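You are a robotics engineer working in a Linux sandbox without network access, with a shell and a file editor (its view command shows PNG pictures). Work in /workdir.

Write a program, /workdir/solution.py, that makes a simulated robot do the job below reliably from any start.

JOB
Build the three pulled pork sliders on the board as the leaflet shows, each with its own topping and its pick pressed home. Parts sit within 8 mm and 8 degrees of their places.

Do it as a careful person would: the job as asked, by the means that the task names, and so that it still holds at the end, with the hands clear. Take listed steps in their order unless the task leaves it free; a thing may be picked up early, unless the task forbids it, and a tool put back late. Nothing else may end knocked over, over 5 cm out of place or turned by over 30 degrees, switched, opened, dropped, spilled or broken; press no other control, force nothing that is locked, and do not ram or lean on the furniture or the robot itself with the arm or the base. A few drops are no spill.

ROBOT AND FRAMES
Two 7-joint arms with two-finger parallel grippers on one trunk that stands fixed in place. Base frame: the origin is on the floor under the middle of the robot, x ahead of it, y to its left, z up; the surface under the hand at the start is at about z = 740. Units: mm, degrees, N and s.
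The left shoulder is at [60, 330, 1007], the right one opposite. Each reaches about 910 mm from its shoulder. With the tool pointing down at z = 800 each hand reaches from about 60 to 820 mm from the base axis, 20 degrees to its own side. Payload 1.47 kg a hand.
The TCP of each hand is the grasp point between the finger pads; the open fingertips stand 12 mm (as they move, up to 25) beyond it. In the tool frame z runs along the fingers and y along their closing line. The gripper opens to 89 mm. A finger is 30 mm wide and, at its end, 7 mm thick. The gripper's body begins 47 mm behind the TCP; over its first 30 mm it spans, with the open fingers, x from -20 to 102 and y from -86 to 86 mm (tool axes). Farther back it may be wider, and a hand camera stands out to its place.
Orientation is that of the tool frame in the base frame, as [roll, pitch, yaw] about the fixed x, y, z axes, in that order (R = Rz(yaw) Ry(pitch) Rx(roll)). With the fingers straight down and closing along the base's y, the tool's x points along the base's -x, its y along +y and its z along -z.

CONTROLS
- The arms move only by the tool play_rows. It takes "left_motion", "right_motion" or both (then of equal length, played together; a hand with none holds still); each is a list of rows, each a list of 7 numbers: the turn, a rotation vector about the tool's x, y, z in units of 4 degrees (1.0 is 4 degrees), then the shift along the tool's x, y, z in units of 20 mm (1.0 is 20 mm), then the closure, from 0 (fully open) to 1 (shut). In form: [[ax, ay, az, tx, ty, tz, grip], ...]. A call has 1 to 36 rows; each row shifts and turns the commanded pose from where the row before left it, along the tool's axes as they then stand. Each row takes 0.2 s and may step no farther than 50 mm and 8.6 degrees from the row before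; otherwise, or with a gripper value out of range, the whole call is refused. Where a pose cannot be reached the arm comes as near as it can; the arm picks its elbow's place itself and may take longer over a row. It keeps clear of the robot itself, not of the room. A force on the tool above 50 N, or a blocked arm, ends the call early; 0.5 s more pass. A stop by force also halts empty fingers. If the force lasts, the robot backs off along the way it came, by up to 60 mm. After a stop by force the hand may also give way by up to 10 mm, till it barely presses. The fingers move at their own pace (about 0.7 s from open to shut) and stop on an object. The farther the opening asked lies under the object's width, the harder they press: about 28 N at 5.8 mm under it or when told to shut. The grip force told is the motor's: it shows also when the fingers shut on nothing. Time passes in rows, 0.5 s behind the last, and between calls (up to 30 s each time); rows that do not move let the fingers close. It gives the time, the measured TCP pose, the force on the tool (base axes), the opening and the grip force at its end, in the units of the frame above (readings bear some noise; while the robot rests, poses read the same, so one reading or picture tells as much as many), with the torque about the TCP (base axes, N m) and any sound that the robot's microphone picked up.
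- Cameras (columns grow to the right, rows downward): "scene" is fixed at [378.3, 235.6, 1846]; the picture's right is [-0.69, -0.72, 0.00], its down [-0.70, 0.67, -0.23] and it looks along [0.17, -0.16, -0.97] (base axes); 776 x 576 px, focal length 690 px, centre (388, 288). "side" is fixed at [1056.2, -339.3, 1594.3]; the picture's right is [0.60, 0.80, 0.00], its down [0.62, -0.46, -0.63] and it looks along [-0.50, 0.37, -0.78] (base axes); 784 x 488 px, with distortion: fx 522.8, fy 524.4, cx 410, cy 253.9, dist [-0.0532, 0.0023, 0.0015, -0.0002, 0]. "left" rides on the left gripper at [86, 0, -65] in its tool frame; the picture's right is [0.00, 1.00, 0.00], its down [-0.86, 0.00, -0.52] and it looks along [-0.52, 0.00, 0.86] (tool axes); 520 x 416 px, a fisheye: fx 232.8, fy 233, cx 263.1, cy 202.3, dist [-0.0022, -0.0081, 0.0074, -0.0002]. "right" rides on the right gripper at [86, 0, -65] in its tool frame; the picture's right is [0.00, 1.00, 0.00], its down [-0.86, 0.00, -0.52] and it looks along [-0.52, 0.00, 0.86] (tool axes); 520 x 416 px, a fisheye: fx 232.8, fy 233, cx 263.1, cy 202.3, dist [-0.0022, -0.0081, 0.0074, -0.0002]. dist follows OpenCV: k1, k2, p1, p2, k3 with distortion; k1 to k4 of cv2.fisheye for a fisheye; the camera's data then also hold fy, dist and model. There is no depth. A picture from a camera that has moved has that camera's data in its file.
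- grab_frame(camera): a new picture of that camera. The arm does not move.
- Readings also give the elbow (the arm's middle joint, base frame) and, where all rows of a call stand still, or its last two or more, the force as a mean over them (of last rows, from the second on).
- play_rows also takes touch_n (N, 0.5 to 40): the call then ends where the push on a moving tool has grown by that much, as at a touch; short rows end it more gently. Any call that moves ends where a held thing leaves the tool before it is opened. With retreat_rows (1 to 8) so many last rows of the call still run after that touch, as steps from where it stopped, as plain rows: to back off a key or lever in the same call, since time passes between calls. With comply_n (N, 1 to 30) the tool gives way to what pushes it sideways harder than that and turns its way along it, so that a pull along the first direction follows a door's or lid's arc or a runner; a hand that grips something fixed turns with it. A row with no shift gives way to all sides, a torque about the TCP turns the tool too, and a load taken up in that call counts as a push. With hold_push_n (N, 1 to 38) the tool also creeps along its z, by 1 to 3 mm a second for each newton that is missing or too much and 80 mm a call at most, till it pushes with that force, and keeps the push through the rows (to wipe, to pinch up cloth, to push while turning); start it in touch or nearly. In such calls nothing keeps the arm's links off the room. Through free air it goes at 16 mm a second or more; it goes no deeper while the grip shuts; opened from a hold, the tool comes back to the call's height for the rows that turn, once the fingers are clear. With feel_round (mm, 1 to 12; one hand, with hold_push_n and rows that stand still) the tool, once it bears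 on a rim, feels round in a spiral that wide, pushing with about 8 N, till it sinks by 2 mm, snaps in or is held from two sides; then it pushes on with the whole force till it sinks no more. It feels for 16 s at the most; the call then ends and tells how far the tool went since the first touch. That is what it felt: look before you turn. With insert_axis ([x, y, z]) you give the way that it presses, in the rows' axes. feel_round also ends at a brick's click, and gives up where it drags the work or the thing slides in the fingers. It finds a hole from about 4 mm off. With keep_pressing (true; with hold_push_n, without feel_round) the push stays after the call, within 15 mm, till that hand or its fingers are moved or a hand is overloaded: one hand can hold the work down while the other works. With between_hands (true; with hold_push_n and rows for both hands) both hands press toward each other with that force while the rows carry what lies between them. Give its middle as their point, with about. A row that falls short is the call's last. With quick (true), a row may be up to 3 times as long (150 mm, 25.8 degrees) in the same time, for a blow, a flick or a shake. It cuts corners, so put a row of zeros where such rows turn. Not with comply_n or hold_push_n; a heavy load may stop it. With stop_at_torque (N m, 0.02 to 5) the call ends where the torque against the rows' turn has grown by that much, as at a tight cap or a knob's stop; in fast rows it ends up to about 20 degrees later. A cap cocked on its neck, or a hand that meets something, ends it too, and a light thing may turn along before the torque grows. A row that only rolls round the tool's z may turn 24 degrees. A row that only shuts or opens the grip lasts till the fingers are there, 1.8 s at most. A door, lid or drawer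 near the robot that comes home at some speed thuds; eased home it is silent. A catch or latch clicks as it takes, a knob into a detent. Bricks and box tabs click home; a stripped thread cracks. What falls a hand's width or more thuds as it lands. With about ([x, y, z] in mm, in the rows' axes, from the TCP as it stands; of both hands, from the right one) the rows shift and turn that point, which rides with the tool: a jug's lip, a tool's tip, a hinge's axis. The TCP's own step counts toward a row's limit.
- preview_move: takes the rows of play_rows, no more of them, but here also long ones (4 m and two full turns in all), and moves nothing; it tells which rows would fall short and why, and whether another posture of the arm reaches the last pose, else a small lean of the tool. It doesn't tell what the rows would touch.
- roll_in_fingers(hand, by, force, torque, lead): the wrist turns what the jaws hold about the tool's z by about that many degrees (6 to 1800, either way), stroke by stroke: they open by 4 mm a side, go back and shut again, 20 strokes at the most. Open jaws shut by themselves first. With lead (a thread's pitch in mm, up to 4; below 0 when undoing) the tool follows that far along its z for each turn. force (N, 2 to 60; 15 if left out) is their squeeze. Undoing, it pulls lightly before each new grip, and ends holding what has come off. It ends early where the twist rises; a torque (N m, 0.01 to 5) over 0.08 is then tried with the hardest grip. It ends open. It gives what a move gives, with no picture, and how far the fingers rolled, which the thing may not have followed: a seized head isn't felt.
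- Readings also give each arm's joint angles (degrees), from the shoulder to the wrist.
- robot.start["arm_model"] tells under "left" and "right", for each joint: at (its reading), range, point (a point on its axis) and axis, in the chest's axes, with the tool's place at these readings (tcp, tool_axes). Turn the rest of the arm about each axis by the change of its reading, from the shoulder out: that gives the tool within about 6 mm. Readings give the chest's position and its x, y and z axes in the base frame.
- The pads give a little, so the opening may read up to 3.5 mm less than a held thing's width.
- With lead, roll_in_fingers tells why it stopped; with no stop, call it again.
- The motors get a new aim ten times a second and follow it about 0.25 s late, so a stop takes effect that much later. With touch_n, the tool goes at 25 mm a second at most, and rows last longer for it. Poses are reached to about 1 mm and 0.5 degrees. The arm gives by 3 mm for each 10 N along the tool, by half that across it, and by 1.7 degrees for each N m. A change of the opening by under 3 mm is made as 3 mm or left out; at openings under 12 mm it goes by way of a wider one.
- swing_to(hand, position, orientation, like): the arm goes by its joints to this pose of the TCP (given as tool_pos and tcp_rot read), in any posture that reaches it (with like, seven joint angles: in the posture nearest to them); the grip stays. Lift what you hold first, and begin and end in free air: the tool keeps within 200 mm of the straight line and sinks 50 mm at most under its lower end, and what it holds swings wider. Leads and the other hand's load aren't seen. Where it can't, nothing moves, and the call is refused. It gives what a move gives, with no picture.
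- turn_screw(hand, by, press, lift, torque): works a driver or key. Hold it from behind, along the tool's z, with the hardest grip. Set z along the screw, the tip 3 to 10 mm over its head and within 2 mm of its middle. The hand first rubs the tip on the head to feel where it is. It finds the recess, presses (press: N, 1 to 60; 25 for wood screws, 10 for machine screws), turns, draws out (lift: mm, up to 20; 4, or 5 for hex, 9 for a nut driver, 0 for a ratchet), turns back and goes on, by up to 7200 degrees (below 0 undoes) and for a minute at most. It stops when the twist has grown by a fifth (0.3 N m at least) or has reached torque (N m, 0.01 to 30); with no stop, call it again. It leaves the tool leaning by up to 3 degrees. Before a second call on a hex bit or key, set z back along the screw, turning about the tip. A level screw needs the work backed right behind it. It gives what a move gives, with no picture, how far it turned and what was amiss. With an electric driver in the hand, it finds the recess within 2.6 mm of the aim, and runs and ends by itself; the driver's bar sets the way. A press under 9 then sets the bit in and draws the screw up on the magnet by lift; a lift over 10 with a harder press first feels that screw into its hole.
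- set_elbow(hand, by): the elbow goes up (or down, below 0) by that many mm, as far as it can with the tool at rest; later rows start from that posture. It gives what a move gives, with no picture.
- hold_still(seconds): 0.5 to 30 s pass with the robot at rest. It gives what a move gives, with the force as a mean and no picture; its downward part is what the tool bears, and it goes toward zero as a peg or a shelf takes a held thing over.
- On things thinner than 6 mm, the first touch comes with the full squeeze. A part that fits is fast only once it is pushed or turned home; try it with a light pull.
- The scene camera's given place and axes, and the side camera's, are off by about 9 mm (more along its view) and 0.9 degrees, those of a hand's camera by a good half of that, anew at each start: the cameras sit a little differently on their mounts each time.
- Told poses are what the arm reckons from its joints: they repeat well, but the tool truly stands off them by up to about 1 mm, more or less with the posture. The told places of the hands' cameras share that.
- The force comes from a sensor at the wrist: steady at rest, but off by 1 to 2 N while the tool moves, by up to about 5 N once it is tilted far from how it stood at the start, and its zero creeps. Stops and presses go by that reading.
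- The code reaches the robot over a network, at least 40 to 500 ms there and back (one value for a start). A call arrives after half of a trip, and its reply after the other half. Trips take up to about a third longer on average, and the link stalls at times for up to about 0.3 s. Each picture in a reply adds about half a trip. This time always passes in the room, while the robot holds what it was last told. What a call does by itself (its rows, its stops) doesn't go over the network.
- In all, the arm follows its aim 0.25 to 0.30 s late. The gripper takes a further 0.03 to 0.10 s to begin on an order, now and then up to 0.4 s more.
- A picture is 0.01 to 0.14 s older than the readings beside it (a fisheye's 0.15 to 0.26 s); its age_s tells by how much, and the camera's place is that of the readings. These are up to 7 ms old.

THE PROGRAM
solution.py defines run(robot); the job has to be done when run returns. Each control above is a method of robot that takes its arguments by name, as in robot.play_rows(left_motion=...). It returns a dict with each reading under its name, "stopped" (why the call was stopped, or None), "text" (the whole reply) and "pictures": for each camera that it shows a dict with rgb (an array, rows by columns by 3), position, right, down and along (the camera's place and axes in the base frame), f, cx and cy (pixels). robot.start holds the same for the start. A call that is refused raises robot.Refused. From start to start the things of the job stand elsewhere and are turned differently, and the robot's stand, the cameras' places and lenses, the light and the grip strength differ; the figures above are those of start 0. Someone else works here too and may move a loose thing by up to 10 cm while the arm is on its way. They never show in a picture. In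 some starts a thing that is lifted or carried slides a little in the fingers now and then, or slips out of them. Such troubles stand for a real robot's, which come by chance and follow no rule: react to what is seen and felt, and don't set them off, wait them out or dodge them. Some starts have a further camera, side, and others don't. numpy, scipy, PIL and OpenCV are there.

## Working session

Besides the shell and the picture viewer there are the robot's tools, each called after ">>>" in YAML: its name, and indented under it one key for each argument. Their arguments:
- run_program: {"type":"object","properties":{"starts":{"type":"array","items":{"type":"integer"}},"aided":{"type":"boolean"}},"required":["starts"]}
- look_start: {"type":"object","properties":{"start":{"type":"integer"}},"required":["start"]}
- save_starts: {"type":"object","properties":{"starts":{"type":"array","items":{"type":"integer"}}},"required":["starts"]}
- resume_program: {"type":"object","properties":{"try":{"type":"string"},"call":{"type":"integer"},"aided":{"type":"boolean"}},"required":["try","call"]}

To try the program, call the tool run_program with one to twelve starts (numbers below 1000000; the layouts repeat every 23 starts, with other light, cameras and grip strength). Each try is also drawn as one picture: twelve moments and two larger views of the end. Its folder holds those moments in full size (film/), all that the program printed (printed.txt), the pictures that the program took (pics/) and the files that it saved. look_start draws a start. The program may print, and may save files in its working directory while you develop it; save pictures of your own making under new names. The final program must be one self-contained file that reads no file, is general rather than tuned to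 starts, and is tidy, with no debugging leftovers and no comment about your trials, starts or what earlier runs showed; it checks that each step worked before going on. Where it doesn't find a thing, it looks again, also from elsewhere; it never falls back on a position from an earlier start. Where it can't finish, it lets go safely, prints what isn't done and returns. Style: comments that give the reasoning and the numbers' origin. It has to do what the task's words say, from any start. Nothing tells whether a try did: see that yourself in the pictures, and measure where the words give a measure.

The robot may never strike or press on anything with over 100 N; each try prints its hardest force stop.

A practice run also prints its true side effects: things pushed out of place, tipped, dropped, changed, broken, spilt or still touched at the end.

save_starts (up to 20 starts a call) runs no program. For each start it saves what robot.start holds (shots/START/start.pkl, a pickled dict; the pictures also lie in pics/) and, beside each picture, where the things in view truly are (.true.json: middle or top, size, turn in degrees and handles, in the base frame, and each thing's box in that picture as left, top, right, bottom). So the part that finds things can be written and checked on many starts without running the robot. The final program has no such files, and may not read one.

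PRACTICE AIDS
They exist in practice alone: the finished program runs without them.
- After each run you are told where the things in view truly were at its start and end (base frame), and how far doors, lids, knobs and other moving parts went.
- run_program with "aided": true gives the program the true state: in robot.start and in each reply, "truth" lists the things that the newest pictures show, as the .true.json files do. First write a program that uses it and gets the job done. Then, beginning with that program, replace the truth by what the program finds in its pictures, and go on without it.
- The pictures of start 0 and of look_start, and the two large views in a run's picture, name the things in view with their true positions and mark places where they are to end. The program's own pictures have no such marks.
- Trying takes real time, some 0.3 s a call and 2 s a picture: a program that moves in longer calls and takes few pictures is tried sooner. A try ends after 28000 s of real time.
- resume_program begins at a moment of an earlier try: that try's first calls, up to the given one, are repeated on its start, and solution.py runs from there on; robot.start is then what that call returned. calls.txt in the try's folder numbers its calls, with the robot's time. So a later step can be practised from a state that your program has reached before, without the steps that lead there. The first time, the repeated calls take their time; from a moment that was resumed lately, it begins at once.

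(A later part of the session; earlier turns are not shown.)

```bash
cd /workdir && cat w/p1.py
```

```text
"""Builds the three pulled pork sliders on the board, layer by layer as the leaflet shows.

The fixed scene camera only tells roughly where things are. All fine work goes by the hand cameras, which are first
calibrated on the rings printed on the board. Each part is then sighted from two heights, gripped lightly, measured
again in the fingers beside its stack, set down by touch and checked from above. A step that fails raises Trouble:
the hands let go, the part is searched for, laid face up again if it has tumbled, and the step is done anew.

Lengths are in mm, angles in degrees and forces in N, in the base frame. A part's "foot" is the middle of its
underside. A "heading" is the direction, about the base's z, toward which the fingers lean.
"""

from collections import namedtuple
from itertools import chain

import cv2
import numpy as np
from scipy.ndimage import binary_erosion, maximum_filter1d
from scipy.optimize import least_squares
from scipy.spatial.transform import Rotation

# ---------------------------------------------------------------- the things

# Heights: the table's is given; the others add the measured sizes of the things that stand on it.
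TABLE_Z = 740.0
DISH_Z, RIM_Z = 744.0, 753.0  # floor and rim of the three dishes
BOARD_Z = 758.0
HOLDER_Z, PICK_REST_Z = 768.0, 747.0  # top of the picks' holder, and the point of a pick that stands in it
LEVELS = (DISH_Z, 764.0, 785.0, 805.0)  # heights to search at, from a dish up to a topped stack, about 20 apart
WORK_AREA = (280, 880, -640, 700)  # x from, x to, y from, y to: as much of the table as the arms reach

BOARD_HALF = np.array([145.0, 58.0])  # the board measures 290 by 116
RING_RADIUS, RING_PITCH = 33.3, 88.0  # the three rings printed along its middle

# A hue is (log red/green, log green/blue) less the table's, which cancels the light and the camera's colour cast.
# A third number tells how much more log red than the table the thing has in full light, and so when it clips.
# All are measured in the hand cameras' pictures.
TABLE_HUE, WOOD_HUE = (0.0, 0.0, 0.0), (0.44, 0.56, 0.85)

# squeeze: the opening that holds the part with 2 to 6 N. It lies under the width, as the pads and the food give.
# hue, back: of the upper and the lower face. grain: the scatter of log brightness over the upper face.
# outline: (radius, height) of the rings that can make up the part's silhouette; of a pick, those of its head.
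Part = namedtuple("Part", "name radius height squeeze hue back grain outline")
DOME = ((28.3, 2), (28.3, 8), (26, 15), (19, 22), (8, 26.5))
HEAD = ((4.8, 46), (5.9, 49), (5.9, 56), (4.3, 60))
BOTTOM = Part("bun bottom", 29, 16, 50.0, (0.37, 0.55, 1.0), (0.60, 0.94, 0.9), 0.0, ((27.0, 2), (27.6, 16)))
PORK = Part("pulled pork", 27, 18, 50.7, (0.51, 0.42, 0.6), (0.50, 0.38, 0.6), 0.12, ((26.7, 0), (26.7, 16)))
COLESLAW = Part("coleslaw", 25, 10, 45.7, (0.23, 0.43, 1.0), (0.23, 0.45, 1.0), 0.044, ((24.3, 0), (24.3, 10)))
PICKLE = Part("pickle", 24, 10, 40.0, (0.21, 0.86, 0.85), (-0.02, 1.30, 0.2), 0.038, ((22.5, 0), (22.5, 10)))
ONION = Part("onion", 25, 10, 46.0, (0.36, 0.08, 1.05), (1.10, -0.50, 0.6), 0.076, ((24.3, 0), (24.3, 10)))
TOP = Part("bun top", 29, 27, 50.0, (0.58, 0.86, 0.9), (0.58, 0.92, 0.9), 0.044, DOME)
YELLOW = Part("yellow pick", 7, 60, 0, (0.39, 1.42, 1.0), None, 0, HEAD)
GREEN = Part("green pick", 7, 60, 0, (-0.36, 0.73, -0.1), None, 0, HEAD)
PURPLE = Part("purple pick", 7, 60, 0, (0.60, -0.48, 0.25), None, 0, HEAD)

# The leaflet's steps, each from the left slider to the right one.
LAYERS = [(BOTTOM,) * 3, (PORK,) * 3, (COLESLAW, PICKLE, ONION), (TOP,) * 3]
PICKS = (YELLOW, GREEN, PURPLE)
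PARTS = (BOTTOM, PORK, COLESLAW, PICKLE, ONION, TOP) + PICKS

PICK_DEPTH = 21.0  # how far under the bun's crown the point of a pick sits when it is home
ALLOWED = 4.5  # of the job's 8 mm; the rest is left for the error of measuring
DENT_FORCE = 7.0  # soft food keeps a dent from here on

# ---------------------------------------------------------------- the robot

CAMERA_IN_TOOL = np.array([86.0, 0.0, -65.0])
FULL_GAP = 89.0
TILT = 30.0  # at this lean of the tool its camera looks straight down, and the arm reaches farther
TRAVEL_Z = 915.0  # a finished slider is 868 high, and the fingertips stand up to 25 beyond the TCP
HIGH_Z = 980.0  # for swings, which may sink by 50, and for wide views
STILL = [0] * 6
UP = np.array([0.0, 0.0, 1.0])


class Trouble(Exception):
    """A step went wrong in a way that a fresh attempt may mend."""


def unit(degrees):
    """Level unit vectors in these directions."""
    angle = np.radians(degrees)
    return np.stack([np.cos(angle), np.sin(angle), np.zeros_like(angle)], -1)


def apart(a, b):
    """Distance by the first two coordinates, as seen from above."""
    return np.linalg.norm(np.asarray(a)[..., :2] - np.asarray(b)[..., :2], axis=-1)


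def at_height(point, z):
    return np.array([point[0], point[1], z])


def normalised(vectors):
    return vectors / (np.linalg.norm(vectors, axis=-1, keepdims=True) + 1e-9)


def square(centre, half):
    return centre[0] - half, centre[0] + half + 0.01, centre[1] - half, centre[1] + half + 0.01


def grid(area, z, step):
    """Points that cover an area at the height z, with x along the rows."""
    x, y = np.meshgrid(np.arange(area[0], area[1], step), np.arange(area[2], area[3], step), indexing="ij")
    return np.dstack([x, y, np.full(x.shape, z)])


SPOKES = unit(np.arange(0, 360, 7.5))


# ---------------------------------------------------------------- pictures

TO_RED_GREEN = np.array([[1, 1], [2 / 3, -1 / 3], [1 / 3, 1 / 3]])  # from a colour to its log red and log green


class View:
    """A picture that is read at points of the room. Its colours are (log brightness, hue), less the table's."""

    def __init__(self, picture, mount=np.zeros(6)):
        self.picture = picture
        self.set_mount(mount)
        rgb = cv2.GaussianBlur(picture["rgb"].astype(np.float32), (0, 0), 0.6)
        red, green, blue = np.log(rgb + 6).transpose(2, 0, 1)  # the 6 keeps the grain small in the dark
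        colour = np.dstack([(red + green + blue) / 3, red - green, green - blue])
        lit = colour[::4, ::4][rgb[::4, ::4].mean(2) > 24]  # without the black fingers and the fisheye's border
        # The blue table is the coldest thing in view: begin with the coldest eighth and home in on its cluster.
        warmth = lit[:, 1] + lit[:, 2]
        table = np.median(lit[warmth <= np.percentile(warmth, 12)], 0)
        for _ in range(4):
            table = np.median(lit[np.linalg.norm(lit[:, 1:] - table[1:], axis=1) < 0.08], 0)
        self.colour = colour - table
        self.ceiling = np.log(255 + 6) - table @ TO_RED_GREEN

    def set_mount(self, mount):
        """Corrects the camera's told pose by a shift and a turn in its own axes."""
        told = np.array([self.picture[key] for key in ("right", "down", "along")], float)
        self.position = np.array(self.picture["position"], float) + mount[:3] @ told
        self.axes = Rotation.from_rotvec(mount[3:], degrees=True).as_matrix() @ told

    def project(self, points):
        lens = self.picture
        x, y, z = np.moveaxis((points - self.position) @ self.axes.T, -1, 0)
        if lens.get("model") == "fisheye":
            off_axis = np.hypot(x, y) + 1e-9
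            angle = np.arctan2(off_axis, z)
            scale = angle * np.polyval([*lens["dist"][3::-1], 1], angle ** 2) / off_axis
        else:
            scale = 1 / np.maximum(z, 1e-3)
        return np.stack([lens["cx"] + lens["f"] * x * scale,
                         lens["cy"] + lens.get("fy", lens["f"]) * y * scale], -1)

    def sample(self, points):
        """The colours at these points; NaN outside the picture."""
        pixels = self.project(points).astype(np.float32)
        colour = cv2.remap(self.colour, pixels.reshape(-1, pixels.shape[-2], 2), None,
                           cv2.INTER_LINEAR, borderValue=(np.nan,) * 3)
        return colour.reshape(*pixels.shape[:-1], 3)

    def across(self, points, normals, offsets):
        """Colour profiles across an edge. Each is the mean of four lines side by side, against the grain."""
        lines = points[:, None] + offsets[:, None] * normals[:, None]
        side = np.cross(normals, UP)[:, None]
        return np.mean([self.sample(lines + k * side) for k in (-1.2, -0.4, 0.4, 1.2)], 0)

    def onto(self, points, z):
        """Slides points along their lines of sight to the height z."""
        ray = points - self.position
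        return self.position + ray * ((z - self.position[2]) / ray[..., 2])[..., None]

    def likeness(self, colour, hue, spread=(0.08, 0.13)):
        """1 for the very hue, falling off as a bell. Green/blue scatters more than red/green.

        A bright camera clips the red and green of a light thing, so what a colour lacks of these for the hue does not
        count where it would lie over the ceiling, as far as such a thing can get there.
        """
        lack = (hue[:2] - colour[..., 1:]) @ [[1, 0], [1, 1]]
        hidden = np.maximum([hue[2], hue[2] - hue[0]] - self.ceiling, 0)
        lack -= np.clip(colour @ TO_RED_GREEN + lack - self.ceiling, 0, hidden)
        return np.nan_to_num(np.exp(-0.5 * ((lack @ [[1, 0], [-1, 1]] / spread) ** 2).sum(-1)))

    def shows(self, points, hue, spread=(0.08, 0.13)):
        return self.likeness(self.sample(points), hue, spread)

    def covered(self, points):
        """Where anything but the bare table is seen."""
        return self.shows(points, TABLE_HUE, (0.12, 0.18)) < 0.3


def peak(score, offsets):
    """Each row's peak: its offset, refined by a parabola, and its height, which is 0 where there is no true peak."""
    score = np.nan_to_num(score, nan=-9)
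    i = score[:, 1:-1].argmax(1) + 1
    before, top, after = (score[np.arange(len(i)), i + k] for k in (-1, 0, 1))
    real = (top >= np.maximum(before, after)) & (np.minimum(before, after) > -9)
    shift = 0.5 * (before - after) / np.minimum(before - 2 * top + after, -1e-9)
    return offsets[i] + np.clip(shift, -1, 1) * (offsets[1] - offsets[0]), np.where(real, top, 0)


# ---------------------------------------------------------------- seeing the board, whose pose is (x, y, yaw)

def ring_centres(board):
    return at_height(board, BOARD_Z) + np.outer([-1, 0, 1], unit(board[2])) * RING_PITCH


def spot_board(view):
    """The rough pose of a board-sized patch of wood with none in a margin of 20 round it, or None."""
    points = grid(WORK_AREA, BOARD_Z, 5)
    wood = view.shows(points, WOOD_HUE, (0.12, 0.2)).astype(np.float32)
    offsets = grid(square((0, 0), 170), 0, 5)
    best, board = 0.35, None  # a full view scores near 1, so this lets an arm hide half of the board
    for yaw in range(0, 180, 4):
        beyond = (np.abs(offsets @ unit(np.array([yaw, yaw + 90])).T) - BOARD_HALF).max(-1)
        inner, outer = beyond < 0, (beyond > 0) & (beyond < 20)
        kernel = (inner / inner.sum() - outer / outer.sum()).astype(np.float32)
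        score = cv2.filter2D(wood, -1, kernel, borderType=cv2.BORDER_CONSTANT)
        if score.max() > best:
            best = score.max()
            board = np.array([*points[np.unravel_index(score.argmax(), score.shape)][:2], yaw], float)
    return board


def fit_board(view, known):
    """Refines a pose by the board's four edges, which stay in view when the rings are built over; or gives None."""
    board, scale = known, 1.0  # the scale takes up an error in the camera's distance
    for reach in (20, 8, 4):
        points, normals = [], []
        for turn, (out, length) in zip(range(0, 360, 90), [BOARD_HALF, BOARD_HALF[::-1]] * 2):
            normal, along = unit(board[2] + turn), unit(board[2] + turn + 90)
            edge = at_height(board, BOARD_Z) + scale * out * normal
            if (view.position - edge) @ normal > 0:
                edge[2] = TABLE_Z  # this side faces the camera, so the wood ends down at the table
            points += [edge + s * along for s in np.linspace(16 - length, length - 16, 24)]  # corners are round
            normals += [normal] * 24
        points, normals = np.array(points), np.array(normals)
        offsets = np.arange(-reach - 3, reach + 3.1, 0.5)
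        colour = view.across(points, normals, offsets)
        # From wood to table the warmth drops by 1. An edge counts only with wood 3 inside and table 3 outside.
        warmth = colour[..., 1] + colour[..., 2]
        at, drop = peak(warmth[:, 3:-9] - warmth[:, 9:-3], offsets[6:-6])
        index = np.rint((at - offsets[0]) / 0.5).astype(int)
        inside, outside = (colour[np.arange(len(at)), index + k] for k in (-6, 6))
        keep = ((drop > 0.3) & (view.likeness(outside, TABLE_HUE, (0.15, 0.2)) > 0.4)
                & (view.likeness(inside, WOOD_HUE, (0.15, 0.2)) > 0.4))
        # The unknowns are x, y, yaw and scale (in per cent); weak priors hold those that no edge shows.
        arms = points - at_height(board, 0)
        design = np.c_[normals[:, :2], np.radians(np.cross(arms, normals)[:, 2]), (arms * normals).sum(1) / 100]
        fit = least_squares(lambda d: np.r_[(design @ d - at)[keep], d * [0.02, 0.02, 0.02, 0.2]],
                            np.zeros(4), loss="soft_l1" if reach > 8 else "cauchy", f_scale=reach / 6)
        board, scale = board + fit.x[:3], scale + fit.x[3] / 100
    ends, sides = (keep & (np.abs(design @ fit.x - at) < 1.5)).reshape(2, 2, 24).sum((0, 2))
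    if min(ends, sides) >= 12 and abs(scale - 1) < 0.25:  # half an edge of either kind fixes the pose
        return board
    # With both ends hidden, the long sides can still confirm that the board has stayed where it was.
    unmoved = sides >= 16 and apart(ring_centres(board), ring_centres(known)).max() < 4
    return known if unmoved else None


def calibrate(views, boards):
    """The error of a hand camera's mount and the board's pose that make the rings agree in all views."""
    normals = np.tile(SPOKES, (3, 1))
    ring = np.repeat(np.arange(3), len(SPOKES))
    prior = np.array([0.4, 0.4, 0.4, 4, 4, 4])  # the mount is told to about 5 mm and half a degree
    solution = np.r_[np.zeros(6), boards[-1]]
    for reach in (12, 5):
        offsets = np.arange(-reach, reach + 0.1, 0.5)
        sightings = []
        for view, board in zip(views, boards):
            # A ring is a line that is darker than the wood 2 to either side of it.
            points = ring_centres(board)[ring] + RING_RADIUS * normals
            light = view.across(points, normals, offsets)[..., 0]
            at, depth = peak(np.minimum(light[:, :-8], light[:, 8:]) - light[:, 4:-4], offsets[4:-4])
            rays = (points + at[:, None] * normals - view.position) @ view.axes.T
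            on_wood = (depth > 0.05) & (view.shows(points - 6 * normals, WOOD_HUE, (0.15, 0.2)) > 0.4)
            sightings.append((view, rays[on_wood], ring[on_wood]))

        def misses(unknown):
            out = []
            for view, rays, which in sightings:
                view.set_mount(unknown[:6])
                points = view.onto(view.position + rays @ view.axes, BOARD_Z)
                out.append(apart(points, ring_centres(unknown[6:])[which]) - RING_RADIUS)
            return np.concatenate(out)

        solution = least_squares(lambda u: np.r_[misses(u), u[:6] * prior], solution, loss="soft_l1").x
        miss = np.abs(misses(solution))
        boards = [solution[6:]] * len(views)
    if len(miss) < 60 * len(views) or np.median(miss) > 0.7:  # over a ring in each view, to within a pixel
        raise Trouble("the board's rings do not agree between the pictures")
    print("  calibrated", len(miss), np.percentile(miss, [50, 90]).round(2).tolist(), solution.round(2).tolist())  # DBG
    return solution[:6], solution[6:]


# ---------------------------------------------------------------- seeing parts that lie flat

# swell: by how much the radius looks larger than it should. support: the share of the outline that is seen.
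Fix = namedtuple("Fix", "foot swell support")


def eye_level(part):
    """The height of the part's widest ring, by which it is located."""
    return max(part.outline)[1]


def silhouette(view, part, foot):
    """The outermost point of the part along each spoke, as this camera sees it."""
    z = foot[2] + part.outline[-1][1]
    circles = np.array([view.onto(foot + height * UP + radius * SPOKES, z) for radius, height in part.outline])
    return circles[(circles * SPOKES).sum(-1).argmax(0), np.arange(len(SPOKES))]


def part_likeness(view, colour, part):
    """Strong hues change more with the light, and a pick's small head blends with what lies behind it."""
    return view.likeness(colour, part.hue, 0.05 + 0.05 * np.abs(part.hue[:2]) * [1, 2] * (2 if part in PICKS else 1))


def could_be(view, colour, part):
    """The colour has to fit this part, and no other part much better. Clipped ones can fit several alike."""
    scores = {kind: part_likeness(view, colour, kind) for kind in PARTS}
    return scores[part] > max(0.1, 0.6 * max(scores.values()))


def measure(view, part, foot, reach):
    """Fits the part's silhouette to the picture within reach of foot, at that height. Gives a Fix, or None.

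    Buns on wood differ little in colour, so the part's own colour is learnt from its core, and an edge is where a
    profile passes from that to whatever lies outside.
    """
    foot = np.array(foot, float)
    band = int(min(5, round(part.radius / 2)))  # samples, 0.5 apart, on either side of an edge
    kernel = np.r_[-np.linspace(0.4, 1.6, band), 0, np.linspace(1.6, 0.4, band)] / band
    design = np.c_[SPOKES[:, :2], np.ones(len(SPOKES))]  # the unknowns are x, y and the swell
    for reach, core_size in ((reach, 0.55), (2, 0.8), (1, 0.85)):
        points = silhouette(view, part, foot)
        middle = points.mean(0)
        core = view.sample(middle + np.linspace(0.25, core_size, 10)[:, None, None] * (points - middle)).reshape(-1, 3)
        core = core[view.likeness(core, part.hue, (0.3, 0.45)) > 0.5]
        if len(core) < 200:  # of 480
            return None
        weight = np.linalg.inv(np.cov(core.T) + np.diag([0.15, 0.025, 0.035]) ** 2)  # shade changes the hue little
        limit = np.ceil(1.5 * reach) + 3 + band / 2
        offsets = np.arange(-limit, limit + 0.1, 0.5)
        change = view.across(points, SPOKES, offsets) - core.mean(0)
        windows = np.lib.stride_tricks.sliding_window_view(change, 2 * band + 1, axis=1)
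        outside = windows[..., band + 2:].mean(-1)
        direction = outside @ weight
        contrast = (direction * outside).sum(-1)
        share = np.einsum("ijk,ijkl->ijl", direction, windows) / (contrast[..., None] + 1e-9)
        edge = np.nan_to_num(np.clip(share, 0, 1) @ kernel * contrast / (contrast + 5))
        offsets = offsets[band:-band]
        # Try every whole shift, so that no neighbouring edge captures the fit; then refine on the edges near the best.
        span = np.arange(-reach, reach + 0.1)
        guesses = np.stack(np.meshgrid(span, span, np.arange(-2, 2.1) * part.radius / 25), -1).reshape(-1, 3)
        index = np.rint((guesses @ design.T - offsets[0]) / 0.5).astype(int)
        best = guesses[edge[np.arange(len(SPOKES)), index].sum(1).argmax()]
        at, strength = peak(np.where(np.abs(offsets - (design @ best)[:, None]) <= 2.6, edge, np.nan), offsets)
        keep = strength > 0.2
        fit = least_squares(lambda d: np.r_[(design @ d - at)[keep], 0.2 * (d - best)], best,
                            loss="cauchy", f_scale=0.7)
        z = foot[2] + eye_level(part)
        foot[:2] += (view.onto(middle + [*fit.x[:2], 0], z) - view.onto(middle, z))[:2]
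    support = (keep & (np.abs(design @ fit.x - at) < 1.5)).mean()
    if support < 0.35 or not could_be(view, np.median(core, 0), part):  # a third of a circle still gives its middle
        return None
    return Fix(foot, fit.x[2], support)


def spot(view, part, area, base):
    """The feet of all parts of this kind that lie face up in the area, at about the height base."""
    step = 2 if part.radius > 10 else 1.5
    radius = max(part.outline)[0]
    points = grid(area, base + eye_level(part), step)
    colour = np.nan_to_num(view.sample(points))
    size = int(radius * 1.1 / step) | 1
    score = part_likeness(view, cv2.blur(colour, (size, size)), part)
    if score.max() < 0.3:
        return []
    # The hue alone would also fit the board and the leaflet, so a round edge of the right size has to go with it.
    colour = cv2.GaussianBlur(colour, (0, 0), 0.8) * np.float32([0.5, 2, 1.5])
    rim = 0
    for spoke in SPOKES[::3]:
        inner, outer = (np.roll(colour, -np.rint(spoke[:2] * r / step).astype(int), (0, 1))
                        for r in (radius - 3, radius + 3))
        rim = rim + np.minimum(np.linalg.norm(inner - outer, axis=2) / 0.25, 1) / len(SPOKES[::3])
    score = (np.sqrt(score) * rim ** 2).astype(np.float32)
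    tops = (score > 0.35) & (score == cv2.dilate(score, np.ones((size | 7, size | 7), np.uint8)))
    found = []
    for point in points[tops][np.argsort(-score[tops])][:8]:
        fix = measure(view, part, at_height(point, base), max(3, part.radius // 5))
        if fix and fix.support > 0.5 and all(apart(fix.foot, other) > part.radius for other in found):
            found.append(fix.foot)
    return found


def triangulate(part, sightings):
    """The foot, with its height, from several (view, foot); and by how much the lines of sight miss it."""
    rays = [(view.position, view.onto(foot + eye_level(part) * UP, view.position[2] - 1) - view.position)
            for view, foot in sightings]
    design = np.vstack([np.c_[np.eye(2), ray[:2]] for _, ray in rays])
    target = np.concatenate([origin[:2] + ray[:2] * origin[2] for origin, ray in rays])
    point = np.linalg.lstsq(design, target, rcond=None)[0]
    return point - eye_level(part) * UP, np.abs(design @ point - target).max()


def find_hole(view, foot):
    """The hole in a bun top's crown, or None: a spot that is an eighth darker than its surroundings."""
    points = grid(square(foot, 12), foot[2] + TOP.height, 0.25)
    light = np.nan_to_num(view.sample(points)[..., 0])
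    dark = cv2.GaussianBlur(light, (0, 0), 16) - cv2.GaussianBlur(light, (0, 0), 4)  # over 4 mm and over 1 mm
    darkest = points[np.unravel_index(dark.argmax(), dark.shape)]
    if dark.max() < 0.12 or apart(darkest, foot) > 7:
        return None
    weight = np.maximum(dark - dark.max() / 2, 0) * (apart(points, darkest) < 4)
    return np.average(points.reshape(-1, 3), 0, weight.ravel())


def face_up(view, part, foot):
    """Tells a flat part's sides apart by their hues, or, where these are alike, by the plainness of the underside."""
    points = grid(square(foot, 30), foot[2] + part.height, 0.5)
    colour, core = np.nan_to_num(view.sample(points)), apart(points, foot) < 0.7 * part.radius
    if apart(part.hue, part.back) > 0.3:
        hue = colour[core].mean(0)[1:]
        return apart(hue, part.hue) < apart(hue, part.back)
    grain = cv2.GaussianBlur(colour[..., 0], (0, 0), 1.2) - cv2.GaussianBlur(colour[..., 0], (0, 0), 4)
    print("  grain %.3f" % grain[core].std())  # DBG
    return grain[core].std() > 0.55 * part.grain


# ---------------------------------------------------------------- seeing parts that have tumbled

def waist(part):
    """The height of the middle of the part's widest band. A tumbled part is given by this centre and its axis."""
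    radii, heights = np.transpose(part.outline)
    return heights[radii > radii.max() - 1].mean()


def centre_height(part, lean):
    """How high the middle of a leaning disc stands above its lowest point."""
    return part.radius * np.abs(np.sin(np.radians(lean))) + part.height / 2 * np.abs(np.cos(np.radians(lean)))


def either_side(view, colour, part, slack=1.0):
    """Likeness to either face, or to a blend of both, as the rim and glare give it."""
    return np.max([view.likeness(colour, hue, slack * (0.07 + 0.1 * np.abs(hue[:2])) * [1, 1.5])
                   for hue in np.linspace(part.hue, part.back, 4)], 0)


def farthest(part, axes, directions):
    """From the centre of a part with these axes to its farthest point in these directions."""
    radii, heights = (np.array(part.outline) - [0, waist(part)]).T
    along = (axes * directions).sum(-1, keepdims=True)
    ring = (heights * along + radii * np.sqrt(1.0001 - along ** 2)).argmax(-1)[..., None]
    return heights[ring] * axes + radii[ring] * normalised(directions - along * axes)


def rim_score(view, part, poses):
    """How well each (centre, axis) fits, from 0 to 1: the part's hue inside its silhouette, and an edge all along."""
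    centres, axes = poses[:, None, :3], poses[:, None, 3:]
    distance = np.linalg.norm(centres - view.position, axis=-1, keepdims=True)
    sight = (centres - view.position) / distance
    first = normalised(np.cross(axes, sight))
    squash = 0.25 + 0.75 * np.abs((axes * sight).sum(-1, keepdims=True))  # spreads the points over a slim ellipse
    outward = normalised(squash * SPOKES[1::2, :1] * first + SPOKES[1::2, 1:2] * np.cross(sight, first))
    arms = farthest(part, axes, normalised(outward - sight * part.radius / distance))
    core, inner, outer = (view.sample(centres + arm) for arm in (0.55 * arms, arms - 2 * outward, arms + 2 * outward))
    edge = np.nan_to_num(np.linalg.norm((inner - outer) * [0.5, 2, 1.5], axis=-1))
    rim = edge / (edge + 0.2) * either_side(view, inner, part, 1.5)
    return rim.mean(1) * np.sqrt(either_side(view, core, part).mean(1))


def fit_tumbled(views, part, centre):
    """Centre, upward axis and score. The score has many peaks, so poses are drawn ever closer round the best ones."""
    random = np.random.default_rng(0)
    poses = np.array([[*centre, *UP], [*centre, *-UP]])
    for spread in np.geomspace(1, 0.04, 12):
        drawn = random.choice(poses, 1200) + spread * random.normal(size=(1200, 6)) * np.repeat([12, 0.7], 3)
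        drawn[:, 3:] = normalised(drawn[:, 3:])
        drawn[:, 2] = np.maximum(drawn[:, 2], TABLE_Z - 2 - farthest(part, drawn[:, 3:], -UP)[:, 2])  # not in the table
        drawn = np.vstack([poses, drawn])
        score = np.mean([rim_score(view, part, drawn) for view in views], 0)
        poses = drawn[np.argsort(-score)[:30]]
    return poses[0, :3], poses[0, 3:] * np.sign(poses[0, 5]), score.max()


def spot_tumbled(view, part, area, taken):
    """The best fit of such a part in the area, however it lies, leaving out those at the centres taken; or None."""
    points = grid(area, BOARD_Z + 4, 3)
    colour = cv2.blur(np.nan_to_num(view.sample(points)), (3, 3))
    score = cv2.GaussianBlur(either_side(view, colour, part), (0, 0), 3)
    for centre in taken:
        score[apart(view.onto(points, centre[2]), centre) < part.radius] = 0
    tops = (score > 0.3) & (score == cv2.dilate(score, np.ones((15, 15), np.uint8)))
    fits = [fit_tumbled([view], part, point) for point in points[tops][np.argsort(-score[tops])][:8]]
    fits = [fit for fit in fits if all(apart(view.onto(fit[0], centre[2]), centre) > 15 for centre in taken)]
    return max(fits, key=lambda fit: fit[2], default=None)
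```

```bash
cd /workdir && cat w/p2.py
```

```text
# ---------------------------------------------------------------- moving

def tool_axes(heading, tilt=TILT):
    """The tool's axes, as columns, with the fingers leaning toward heading and closing level across it."""
    ahead, lean = unit(heading), np.radians(tilt)
    x = np.cos(lean) * ahead + np.sin(lean) * UP
    z = np.sin(lean) * ahead - np.cos(lean) * UP
    return np.column_stack([x, np.cross(z, x), z])


def fingertip(gap):
    """How far beyond the TCP the tips stand. They swing on an arc, from 12 when open to 25 when shut."""
    return np.interp(gap, [0, 18, 49, 58, 71, 89], [25, 25.5, 23.3, 21.9, 18.7, 12.7])


def underside(gap):
    """The points of the leaning gripper that can meet something, in the tool's axes: fingers, body and wrist."""
    tip = fingertip(gap)
    finger = [(0, tip), (7, tip), (13, tip - 18), (22, -18), (42, -40)]  # (outward from the pad, z); it is 30 wide
    points = [(x, side * (gap / 2 + out), z) for x in (-15, 0, 15) for side in (-1, 1) for out, z in finger]
    points += [(-20, y, -47) for y in np.linspace(-86, 86, 15)]
    points += [(-58, y, z) for y in (-22, -7, 7, 22) for z in (-80, -95, -110, -130)]
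    return np.array(points)


def clear_height(position, shape, things):
    """The TCP height that keeps a shape 9 above all things within 20 of it. A thing is (x, y, radius, top)."""
    near = apart((position + shape)[:, None], things) < things[:, 2] + 20
    return (things[:, 3] + 9 - shape[:, None, 2])[near].max(initial=0)


class Hand:
    """One arm with its gripper and camera. It works in its shoulder's polar coordinates, which spares the wrist."""

    def __init__(self, robot, side):
        self.robot, self.side = robot, side
        self.outward = 1 if side == "left" else -1
        self.shoulder = np.array([60.0, 330.0 * self.outward, 0.0])
        self.mount = np.zeros(6)
        self.asked_gap = FULL_GAP
        self.parked = False
        self.load = None
        self.heard = ""
        self.read(robot.start)

    def read(self, reply):
        self.position = np.array(reply[self.side + "_tool_pos"], float)
        self.axes = Rotation.from_euler("xyz", reply[self.side + "_tcp_rot"], degrees=True).as_matrix()
        self.heading = np.degrees(np.arctan2(self.axes[0, 1], -self.axes[1, 1]))
        self.tilt = np.degrees(np.arctan2(self.axes[:, 2] @ unit(self.heading), -self.axes[2, 2]))
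        self.joints = np.array(reply[self.side + "_joint angles"], float)
        self.force = np.array(reply[self.side + "_wrist_force"], float)
        self.gap = reply[self.side + "_finger_gap"]
        self.grip_force = reply[self.side + "_finger_force"]
        self.stopped = reply["stopped"] or ""
        self.heard += str(reply.get("heard") or "")

    def azimuth(self, point):
        return np.degrees(np.arctan2(*(point - self.shoulder)[1::-1]))

    def strain(self, points, limit=770):
        """How far points lie outside the easy reach. The leaning tool gets from 340 to 838 from the shoulder."""
        reach = apart(points, self.shoulder)
        return max(np.max(reach) - limit, 380 - np.min(reach), 0)

    def holds(self):
        """Empty fingers read 0.1 N at their asked opening, and more only when they are shut on each other."""
        return self.grip_force > 0.5 and self.gap > 5

    def play(self, steps, **options):
        rows = [[*map(float, step), 1 - self.asked_gap / FULL_GAP] for step in steps]
        self.parked = False
        for first in range(0, len(rows), 36):
            self.read(self.robot.play_rows(**{self.side + "_motion": rows[first:first + 36]}, **options))
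            if self.stopped:
                break

    def route(self, target, heading, tilt=TILT, step=40):
        """Poses, a step apart, on an arc round the shoulder."""
        start, end = ([apart(p, self.shoulder), self.azimuth(p), p[2], h, t]
                      for p, h, t in ((self.position, self.heading, self.tilt), (target, heading, tilt)))
        change = np.subtract(end, start)
        length = np.linalg.norm([change[0], np.radians(change[1]) * max(start[0], end[0]), change[2]])
        count = int(np.ceil(max(length / step, np.hypot(*change[3:]) / 7.5, 1)))
        return [(self.shoulder + reach * unit(azimuth) + z * UP, tool_axes(h, t))
                for reach, azimuth, z, h, t in np.linspace(start, end, count + 1)[1:]]

    def steps(self, poses):
        """Rows through these poses, in units of 4 degrees and 20 mm, and under a row's limit of 8.6 and 50."""
        position, axes = self.position, self.axes
        for next_position, next_axes in poses:
            turn = Rotation.from_matrix(axes.T @ next_axes).as_rotvec(degrees=True)
            shift = next_position - position
            count = int(max(np.linalg.norm(shift) / 45, np.linalg.norm(turn) / 8)) + 1
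            for _ in range(count):
                yield [*turn / count / 4, *axes.T @ shift / count / 20]
                axes = axes @ Rotation.from_rotvec(turn / count, degrees=True).as_matrix()
            position = next_position
        yield STILL  # the arm follows a good row late

    def follow(self, poses, **options):
        """Goes through the poses and tells whether it got to the last, to within 3 mm and 3 degrees."""
        position, axes = poses[-1]
        for _ in range(4):
            self.play(self.steps(poses), **options)
            twist = np.degrees(Rotation.from_matrix(axes.T @ self.axes).magnitude())
            miss = max(np.linalg.norm(self.position - position), twist)
            if not self.stopped and miss < 3:
                return True
            if not self.stopped: print("  short", self.position - position, miss, self.joints)  # DBG
            # Go on after a small miss, and after an alarm that the thing has left the tool while it is still held.
            near_miss = not self.stopped and miss < 15
            if not (near_miss or "left the tool" in self.stopped and self.holds()):
                break
            poses = poses[np.argmin([np.linalg.norm(place - self.position) for place, _ in poses]):]
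        return False

    def move(self, target, heading=None, tilt=None, step=40, **options):
        heading = self.heading if heading is None else heading
        tilt = self.tilt if tilt is None else tilt
        return self.follow(self.route(target, heading, tilt, step), **options)

    def rise(self, z):
        for _ in range(3):
            if self.position[2] > z - 3 or self.move(at_height(self.position, z), tilt=TILT):
                return
        if self.position[2] < z - 15 and not self.swing(at_height(self.position, z), self.heading):
            raise Trouble("the %s hand cannot rise" % self.side)

    def posture(self, position, axes):
        """Joint angles for a pose, by the arm's model, with the elbow up and the upper arm hardly rolled."""
        model = self.robot.start["arm_model"][self.side]
        chest = np.array(self.robot.start["chest position"])

        def miss(joints):
            turn, shift = np.eye(3), chest
            for point, axis, angle in zip(np.array(model["point"]), np.array(model["axis"]), joints - model["at"]):
                joint = Rotation.from_rotvec(axis * angle, degrees=True).as_matrix()
                turn, shift = turn @ joint, shift + turn @ (point - joint @ point)
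            twist = Rotation.from_matrix(turn @ np.transpose(model["tool_axes"]) @ axes.T).as_rotvec()
            return np.r_[turn @ model["tcp"] + shift - position, 300 * twist, 0.05 * joints[2]]

        return least_squares(miss, [0, 30, 0, 100, 0, 20, 0], bounds=np.transpose(model["range"])).x

    def swing(self, position, heading, tilt=TILT):
        """Goes by the joints into the plain posture for a pose, and tells whether it got there."""
        axes = tool_axes(heading, tilt)
        self.parked = False
        try:
            self.read(self.robot.swing_to(
                hand=self.side, position=position.tolist(), like=self.posture(position, axes).tolist(),
                orientation=Rotation.from_matrix(axes).as_euler("xyz", degrees=True).tolist()))
        except self.robot.Refused:
            return False
        return np.linalg.norm(self.position - position) < 3

    def travel(self, target, heading, tilt=TILT):
        """Goes through the free air. Rows can wind the arm's two rolling joints up; a swing unwinds them."""
        self.rise(TRAVEL_Z)
        wound_up = np.abs(self.joints[[2, 4]]).max() > 70
        if not wound_up and self.move(target, heading, tilt):
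            return
        self.rise(HIGH_Z)
        if not (self.swing(at_height(target, max(target[2], HIGH_Z)), heading, tilt) and self.move(target)):
            raise Trouble("the %s hand does not get to %s" % (self.side, target.round()))

    def parking_pose(self):
        """High up on the hand's own side, out of the other arm's way and of the scene camera's view of the board."""
        heading = 25 * self.outward
        return self.shoulder + 480 * unit(heading) + HIGH_Z * UP, heading

    def park(self):
        if not self.parked:
            self.travel(*self.parking_pose())
            self.parked = True

    def set_gap(self, gap):
        self.asked_gap = gap
        for _ in range(3):  # a call that ends early may leave the fingers on their way
            self.play([STILL] * 2)
            if not self.stopped:
                break

    def look(self):
        return View(self.robot.grab_frame(camera=self.side)["pictures"][self.side], self.mount)

    def look_down(self, point, z=TRAVEL_Z, short=0):
        """A picture from over the point, or from short of it, which puts the point farther from the fingers."""
        heading = self.azimuth(point)
        target = point - tool_axes(heading) @ CAMERA_IN_TOOL - short * unit(heading)
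        self.travel(at_height(target, z), heading)
        return self.look()
```

```bash
cd /workdir && sed -n 1,330p w/p3.py
```

```text
# ---------------------------------------------------------------- the job

# held: the part's foot in the tool's axes. source, heading: where and how it was picked up.
Load = namedtuple("Load", "part held source heading")


def opening(part):
    """7 to spare on either side, which still fits between a part and its dish's rim; 10 for a pick."""
    return 2 * part.radius + (20 if part in PICKS else 14)


def grasp_pose(part, foot, heading, tilt=TILT):
    """Where the TCP goes, by the closed fingers' lowest corner.

    The pads rise ahead of that corner, so it goes a little behind the part's middle: 1.5 over the floor for food, and
    7 under the head for a pick, which leaves more of the stem free than goes into the bun.
    """
    behind = 4 if part in PICKS else (45 - tilt) / 5
    corner = foot + (39 if part in PICKS else 1.5) * UP - behind * unit(heading)
    return corner - tool_axes(heading, tilt) @ [-15, 0, fingertip(max(part.squeeze, 14))]


class Job:
    def __init__(self, robot):
        self.robot = robot
        self.hands = [Hand(robot, "left"), Hand(robot, "right")]
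        self.board = None
        self.stacks = [[], [], []]  # the parts built into each slider, from the left
        self.loose = []  # (part, foot) of the unused parts, as last seen
        self.strays = {}  # part: where it was dropped or left askew
        self.blocked = []  # (foot, heading) of grasps that failed

    # -- sharing the table between the arms

    def clear_for(self, hand):
        for other in self.hands:
            if other is not hand:
                other.park()

    def take_hand(self, *points):
        """The hand that reaches all the points best. Only one arm works at a time, so the other is parked."""
        hand = min(self.hands, key=lambda hand: (hand.strain(np.array(points)), apart(points[0], hand.shoulder)))
        self.clear_for(hand)
        return hand

    def surveys(self):
        """Wide views for a search: the scene camera's, then the hands' from the middle of the table outward."""
        self.clear_for(None)
        yield View(self.robot.grab_frame(camera="scene")["pictures"]["scene"])
        for x, y in ((540, 0), (560, -260), (560, 300), (700, 0), (660, -450), (660, 500),
                     (420, 80), (480, -520), (480, 560)):
            point = np.array([x, y, TABLE_Z])
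            yield self.take_hand(point).look_down(point, HIGH_Z + 10)

    # -- the board and what is built on it

    def site(self, index, layers=None):
        """Where the foot of a slider's next layer belongs, or that of the layer with this number."""
        level = BOARD_Z + sum(part.height for part in self.stacks[index][:layers] if part not in PICKS)
        return at_height(ring_centres(self.board)[index], level)

    def track_board(self, view):
        """Follows the board, which may have been moved. Its ends are alike, so the yaw nearest the last one is kept."""
        board = fit_board(view, self.board)
        if board is None:
            board = spot_board(view)
            board = None if board is None else fit_board(view, board)
        if board is None:
            raise Trouble("the board is not seen")
        board[2] = self.board[2] + (board[2] - self.board[2] + 90) % 180 - 90
        self.board = board

    def find_board(self):
        for view in self.surveys():
            board = spot_board(view)
            if board is None:
                continue
            self.board = board - [0, 0, 180]  # the yaw points to the robot's right, so slider 0 is the left one
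            if not self.loose:
                self.note(view, PARTS, WORK_AREA)
            try:
                for hand in self.hands[::-1]:  # the left hand last, as it stays on for the buns
                    self.calibrate_hand(hand)
                return
            except Trouble as trouble:
                print("Looking again: %s." % trouble)
        raise Trouble("the board is not found")

    def calibrate_hand(self, hand):
        """Only views at different headings and tilts tell an error of the mount from one of the board's pose."""
        self.clear_for(hand)
        hand.mount = np.zeros(6)
        self.track_board(hand.look_down(at_height(self.board, BOARD_Z), 960, 20))
        views, boards = [], []
        for ring, turn, tilt, distance in ((0, 0, TILT, 200), (2, 0, TILT, 200), (1, 0, 50, 230),
                                           (1, -40, TILT, 250), (1, 40, TILT, 250)):
            point = ring_centres(self.board)[ring]
            heading = hand.azimuth(point) + turn
            camera = point - distance * tool_axes(heading, tilt - TILT)[:, 2] - 20 * unit(heading)
            target = camera - tool_axes(heading, tilt) @ CAMERA_IN_TOOL
            if (hand.swing if turn else hand.move)(target, heading, tilt):
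                view = hand.look()
                board = fit_board(view, self.board)
                if board is not None:
                    views.append(view)
                    boards.append(board)
        if len(views) < 4:
            raise Trouble("there are too few views of the board")
        hand.mount, self.board = calibrate(views, boards)
        hand.rise(HIGH_Z)
        hand.swing(at_height(hand.position, HIGH_Z), hand.azimuth(hand.position))

    def look_at_site(self, hand, index):
        """A view from straight over a slider; from higher up if the board is not found in it."""
        for z in (TRAVEL_Z, TRAVEL_Z, HIGH_Z + 10, HIGH_Z + 10):
            aim = self.site(index)
            view = hand.look_down(aim, z, 10)
            try:
                self.track_board(view)
            except Trouble:
                continue
            if apart(aim, self.site(index)) < 25:
                return view
        raise Trouble("the board is not seen")

    def see_layer(self, view, index, layer, reach):
        part = self.stacks[index][layer]
        if part in PICKS:
            bun = self.see_layer(view, index, layer - 1, reach)
            return bun and measure(view, part, bun.foot + (TOP.height - PICK_DEPTH) * UP, 4)
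        return measure(view, part, self.site(index, layer), reach)

    def inspect(self, hand, index):
        """Checks a slider from above. Parts that are missing or askew are struck off, to be fetched again."""
        view = self.look_at_site(hand, index)
        stack = self.stacks[index]
        sound = len(stack)
        for layer in reversed(range(len(stack))):
            fix = self.see_layer(view, index, layer, 10)
            if fix:
                print("  inspect", index, stack[layer].name, (fix.foot - self.site(index))[:2].round(1), "swell %.1f support %.2f" % fix[1:])  # DBG
                askew = apart(fix.foot, self.site(index)) > ALLOWED and stack[layer] not in PICKS
                sound = layer if askew else layer + 1
                break
        else:
            if view.shows(self.site(index, 0) + 15 * SPOKES, WOOD_HUE, (0.12, 0.2)).mean() > 0.4:
                sound = 0  # the ring is bare
        if sound < len(stack):
            astray = stack[sound:]
            self.strays.update((part, self.site(index)) for part in astray)
            del stack[sound:]
            raise Trouble("the %s of slider %d is not in its place" % (astray[0].name, index + 1))

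    # -- keeping track of the loose parts

    def note(self, view, parts, area, levels=(DISH_Z,)):
        """Remembers the parts that lie in view, but not those in line with a slider that already has their kind."""
        for part in parts:
            built = [self.site(index) for index in range(3) if part in self.stacks[index]]
            for level in levels:
                for foot in spot(view, part, area, level + (PICK_REST_Z - DISH_Z) * (part in PICKS)):
                    seen_at = foot + eye_level(part) * UP
                    if all(apart(view.onto(seen_at, z), site) > 25 for site in built
                           for z in (BOARD_Z + BOTTOM.height, site[2], site[2] + 35)):
                        self.forget(part, foot)
                        self.loose.append((part, foot))

    def forget(self, part, foot):
        """Two parts of a kind lie over 50 apart, so anything nearer is the same one, seen by another camera."""
        self.loose = [(kind, other) for kind, other in self.loose if kind is not part or apart(other, foot) > 40]

    def take_nearest(self, part, point, within=np.inf):
        feet = [foot for kind, foot in self.loose if kind is part and apart(foot, point) < within]
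        if not feet:
            return None
        foot = min(feet, key=lambda foot: apart(foot, point))
        self.forget(part, foot)
        return foot

    def candidates(self, part, near):
        """Places to look for a part: a stray one first, so that none is left lying; then those seen; then a search."""
        if part in self.strays:
            guess = self.strays[part] if part in PICKS else self.recover(part)
            del self.strays[part]
            if guess is not None:
                yield guess
        views = self.surveys()
        for _ in range(12):
            while (foot := self.take_nearest(part, near)) is None:
                view = next(views, None)
                if view is None:
                    return
                self.note(view, [part], WORK_AREA, LEVELS[1::-1])
            yield foot

    def ground(self, view, part, foot):
        """The height at which a part would rest here: on a slider, the board, the holder, the table or a dish."""
        for index in range(3):
            if apart(foot, self.site(index)) < BOTTOM.radius:
                return self.site(index)[2] - PICK_DEPTH * (part in PICKS)
        on_board = np.abs(unit(self.board[2] + np.array([0, 90])) @ (foot - at_height(self.board, 0))) < BOARD_HALF
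        if on_board.all():
            return BOARD_Z
        if part in PICKS:
            return PICK_REST_Z
        around = at_height(foot, TABLE_Z) + (part.radius + 8) * SPOKES
        return TABLE_Z if view.shows(around, TABLE_HUE).mean() > 0.4 else DISH_Z

    def settle(self, view, part, foot):
        """A height from pictures is good to a few mm, so the ground's is taken where the two agree."""
        level = self.ground(view, part, foot)
        return at_height(foot, level) if abs(foot[2] - level) < 7 else foot

    # -- finding room for the gripper

    def obstacles(self, but=None):
        """Rows of (x, y, radius, top) for the loose parts, the picks' holder and the sliders, but the one at but."""
        things = [(*foot[:2], part.radius, foot[2] + part.height) for part, foot in self.loose]
        things += [(*foot[:2], 28, HOLDER_Z) for part, foot in self.loose if part in PICKS]
        for index, stack in enumerate(self.stacks):
            site = self.site(index)
            if stack and (but is None or apart(site, but) > 30):
                things.append((*site[:2], BOTTOM.radius, site[2]))
                if stack[-1] in PICKS:
                    things.append((*site[:2], 9, site[2] + stack[-1].height - PICK_DEPTH))
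        return np.array(things).reshape(-1, 4)

    def neighbours(self, part, foot, view=None):
        """The obstacles for a grasp. A dropped part may lie against anything, so those in the picture are added."""
        things = self.obstacles(foot)
        level = view and self.ground(view, part, foot)
        if level not in (TABLE_Z, DISH_Z):
            return things
        points = grid(square(foot, 60), RIM_Z - 3, 4)
        taken, clearance = view.covered(points), apart(points, foot) - part.radius
        if level == DISH_Z:  # only the dish's rim, where it is in the fingers' sweep: they must not pinch it too
            taken &= ~binary_erosion(taken, border_value=1) & (clearance > -3) & (clearance < 17)
        else:
            taken &= clearance > 5
        return np.vstack([things, *[(x, y, 3, RIM_Z) for x, y, _ in points[taken]]])

    def merit(self, hand, part, foot, turn, things):
        """Rates a grasp that is turned from the arm's own direction by the room that the closing gripper has.

        6 of room is plenty, and a lack of the last 2 counts threefold. Turning costs a little; a failed way, much.
        """
        heading = hand.azimuth(foot) + turn
        sweep = np.vstack([underside(gap) for gap in np.linspace(2 * part.radius, opening(part), 3)])
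        points = (grasp_pose(part, foot, heading) + sweep @ tool_axes(heading).T)[:, None]
        room = np.maximum(apart(points, things) - things[:, 2], points[..., 2] - things[:, 3]).min(initial=6)
        failed = sum(apart(foot, place) < 20 and abs(heading - other) < 20 for place, other in self.blocked)
        return room + 2 * min(room - 2, 0) - abs(turn) / 30 - 12 * failed

    def choose_heading(self, hand, part, foot, view=None):
        things = self.neighbours(part, foot, view)
        turn = max(range(-75, 76, 15), key=lambda turn: self.merit(hand, part, foot, turn, things))
        return hand.azimuth(foot) + turn

    def free_spot(self, hand, stray):
        """A bare spot of the table near a stray part, at a reach where the tool can lean both ways."""
        view = hand.look_down(hand.shoulder + 420 * unit(0) + TABLE_Z * UP, HIGH_Z + 10)
        things = self.obstacles()
        own = 36 * (stray[2] == TABLE_Z)  # the stray part is no obstacle to itself
        offsets = grid((-150, 151, -60, 61), 0, 10)  # what the gripper sweeps; the part itself needs the middle 130

        def clutter(place):
            points = place + offsets[..., :2] @ unit(hand.azimuth(place) + np.array([0, 90]))
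            taken = view.covered(points) & (apart(points, stray) > own)
            crowded = (apart(points[..., None, :], things) < things[:, 2] + 30).any(-1)
            weight = np.where(np.abs(offsets[..., 0]) < 65, 10, 1)
            return (weight * taken + 10 * crowded).sum() + apart(place, stray) / 10

        return min((hand.shoulder + reach * unit(azimuth) + TABLE_Z * UP
                    for reach in (450, 480, 510) for azimuth in range(-56, 57, 4)), key=clutter)

    # -- picking up

    def hover(self, hand, part, foot, heading):
        """Brings the open fingers just over a part and takes the last picture before the grasp."""
        hand.asked_gap = opening(part)
        target = grasp_pose(part, foot, heading) + (32 if part in PICKS else part.height + 22) * UP
        shape = underside(hand.asked_gap) @ tool_axes(heading).T
        target[2] = max(target[2], clear_height(target, shape, self.obstacles(foot)))
        hand.travel(at_height(target, TRAVEL_Z), heading)
        if not hand.move(target):
            raise Trouble("the hand does not get over the " + part.name)
        return hand.look()

    def sight(self, hand, part, guess):
        """Locates a part from above and from close by. Gives (foot, heading) with the hand over it, or None."""
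        for _ in range(3):
            above = hand.look_down(guess, short=20)
            area = square(guess, 170)  # the part may have been moved by 100
            self.note(above, PARTS, area)
            foot = self.take_nearest(part, guess, 30)
            if foot is None:
                self.note(above, [part], area, LEVELS[:0:-1])
                foot = self.take_nearest(part, guess, 150)
            if foot is None:
                return None
            moved, guess = apart(foot, guess) > 30, foot
            if moved:
                continue
            fix = measure(above, part, foot, 3)
            if fix and part not in PICKS and abs(fix.swell) > 1:  # what looks larger lies nearer the camera
                foot = foot + (above.position - foot - eye_level(part) * UP) * fix.swell / (part.radius + fix.swell)
            heading = self.choose_heading(hand, part, self.settle(above, part, foot), above)
            close = self.hover(hand, part, foot, heading)
            fix = measure(close, part, foot, max(4, part.radius // 4))
            if fix is None:
                continue
            point, miss = triangulate(part, [(above, foot), (close, fix.foot)])
            level = self.settle(above, part, point)[2]
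            print("  found", part.name, point.round(1), "on", level, "miss %.1f swell %.1f support %.2f" % (miss, fix.swell, fix.support))  # DBG
            if miss < 2.5 and point[2] > TABLE_Z - 10:  # else the part has moved between the two pictures
                rim = eye_level(part) * UP
                return close.onto(fix.foot + rim, level + rim[2]) - rim, heading
        return None

    def grasp(self, hand, part, foot, heading, tilt=TILT, narrowing=0):
        """Goes down by touch and closes. A slanting part is narrower between the fingers, by narrowing."""
        if not hand.move(grasp_pose(part, foot, heading, tilt), heading, tilt, step=4, touch_n=4):
            self.give_up_grasp(part, foot, heading, "met something beside")
        caught = False
        for tighter in (0, 0, 0, 3):  # the fingers may need a while to come to rest; 3 is their smallest step
            hand.set_gap(part.squeeze - narrowing - (0 if caught or part in PICKS else tighter))
            # Too wide for a pick's head, or too hard for food: something else is between the fingers as well.
            caught = hand.gap > 17 if part in PICKS else hand.grip_force > DENT_FORCE
            if hand.holds() and hand.grip_force > 1.1 and not caught:
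                print("  grip", hand.gap, hand.grip_force, hand.force)  # DBG
```

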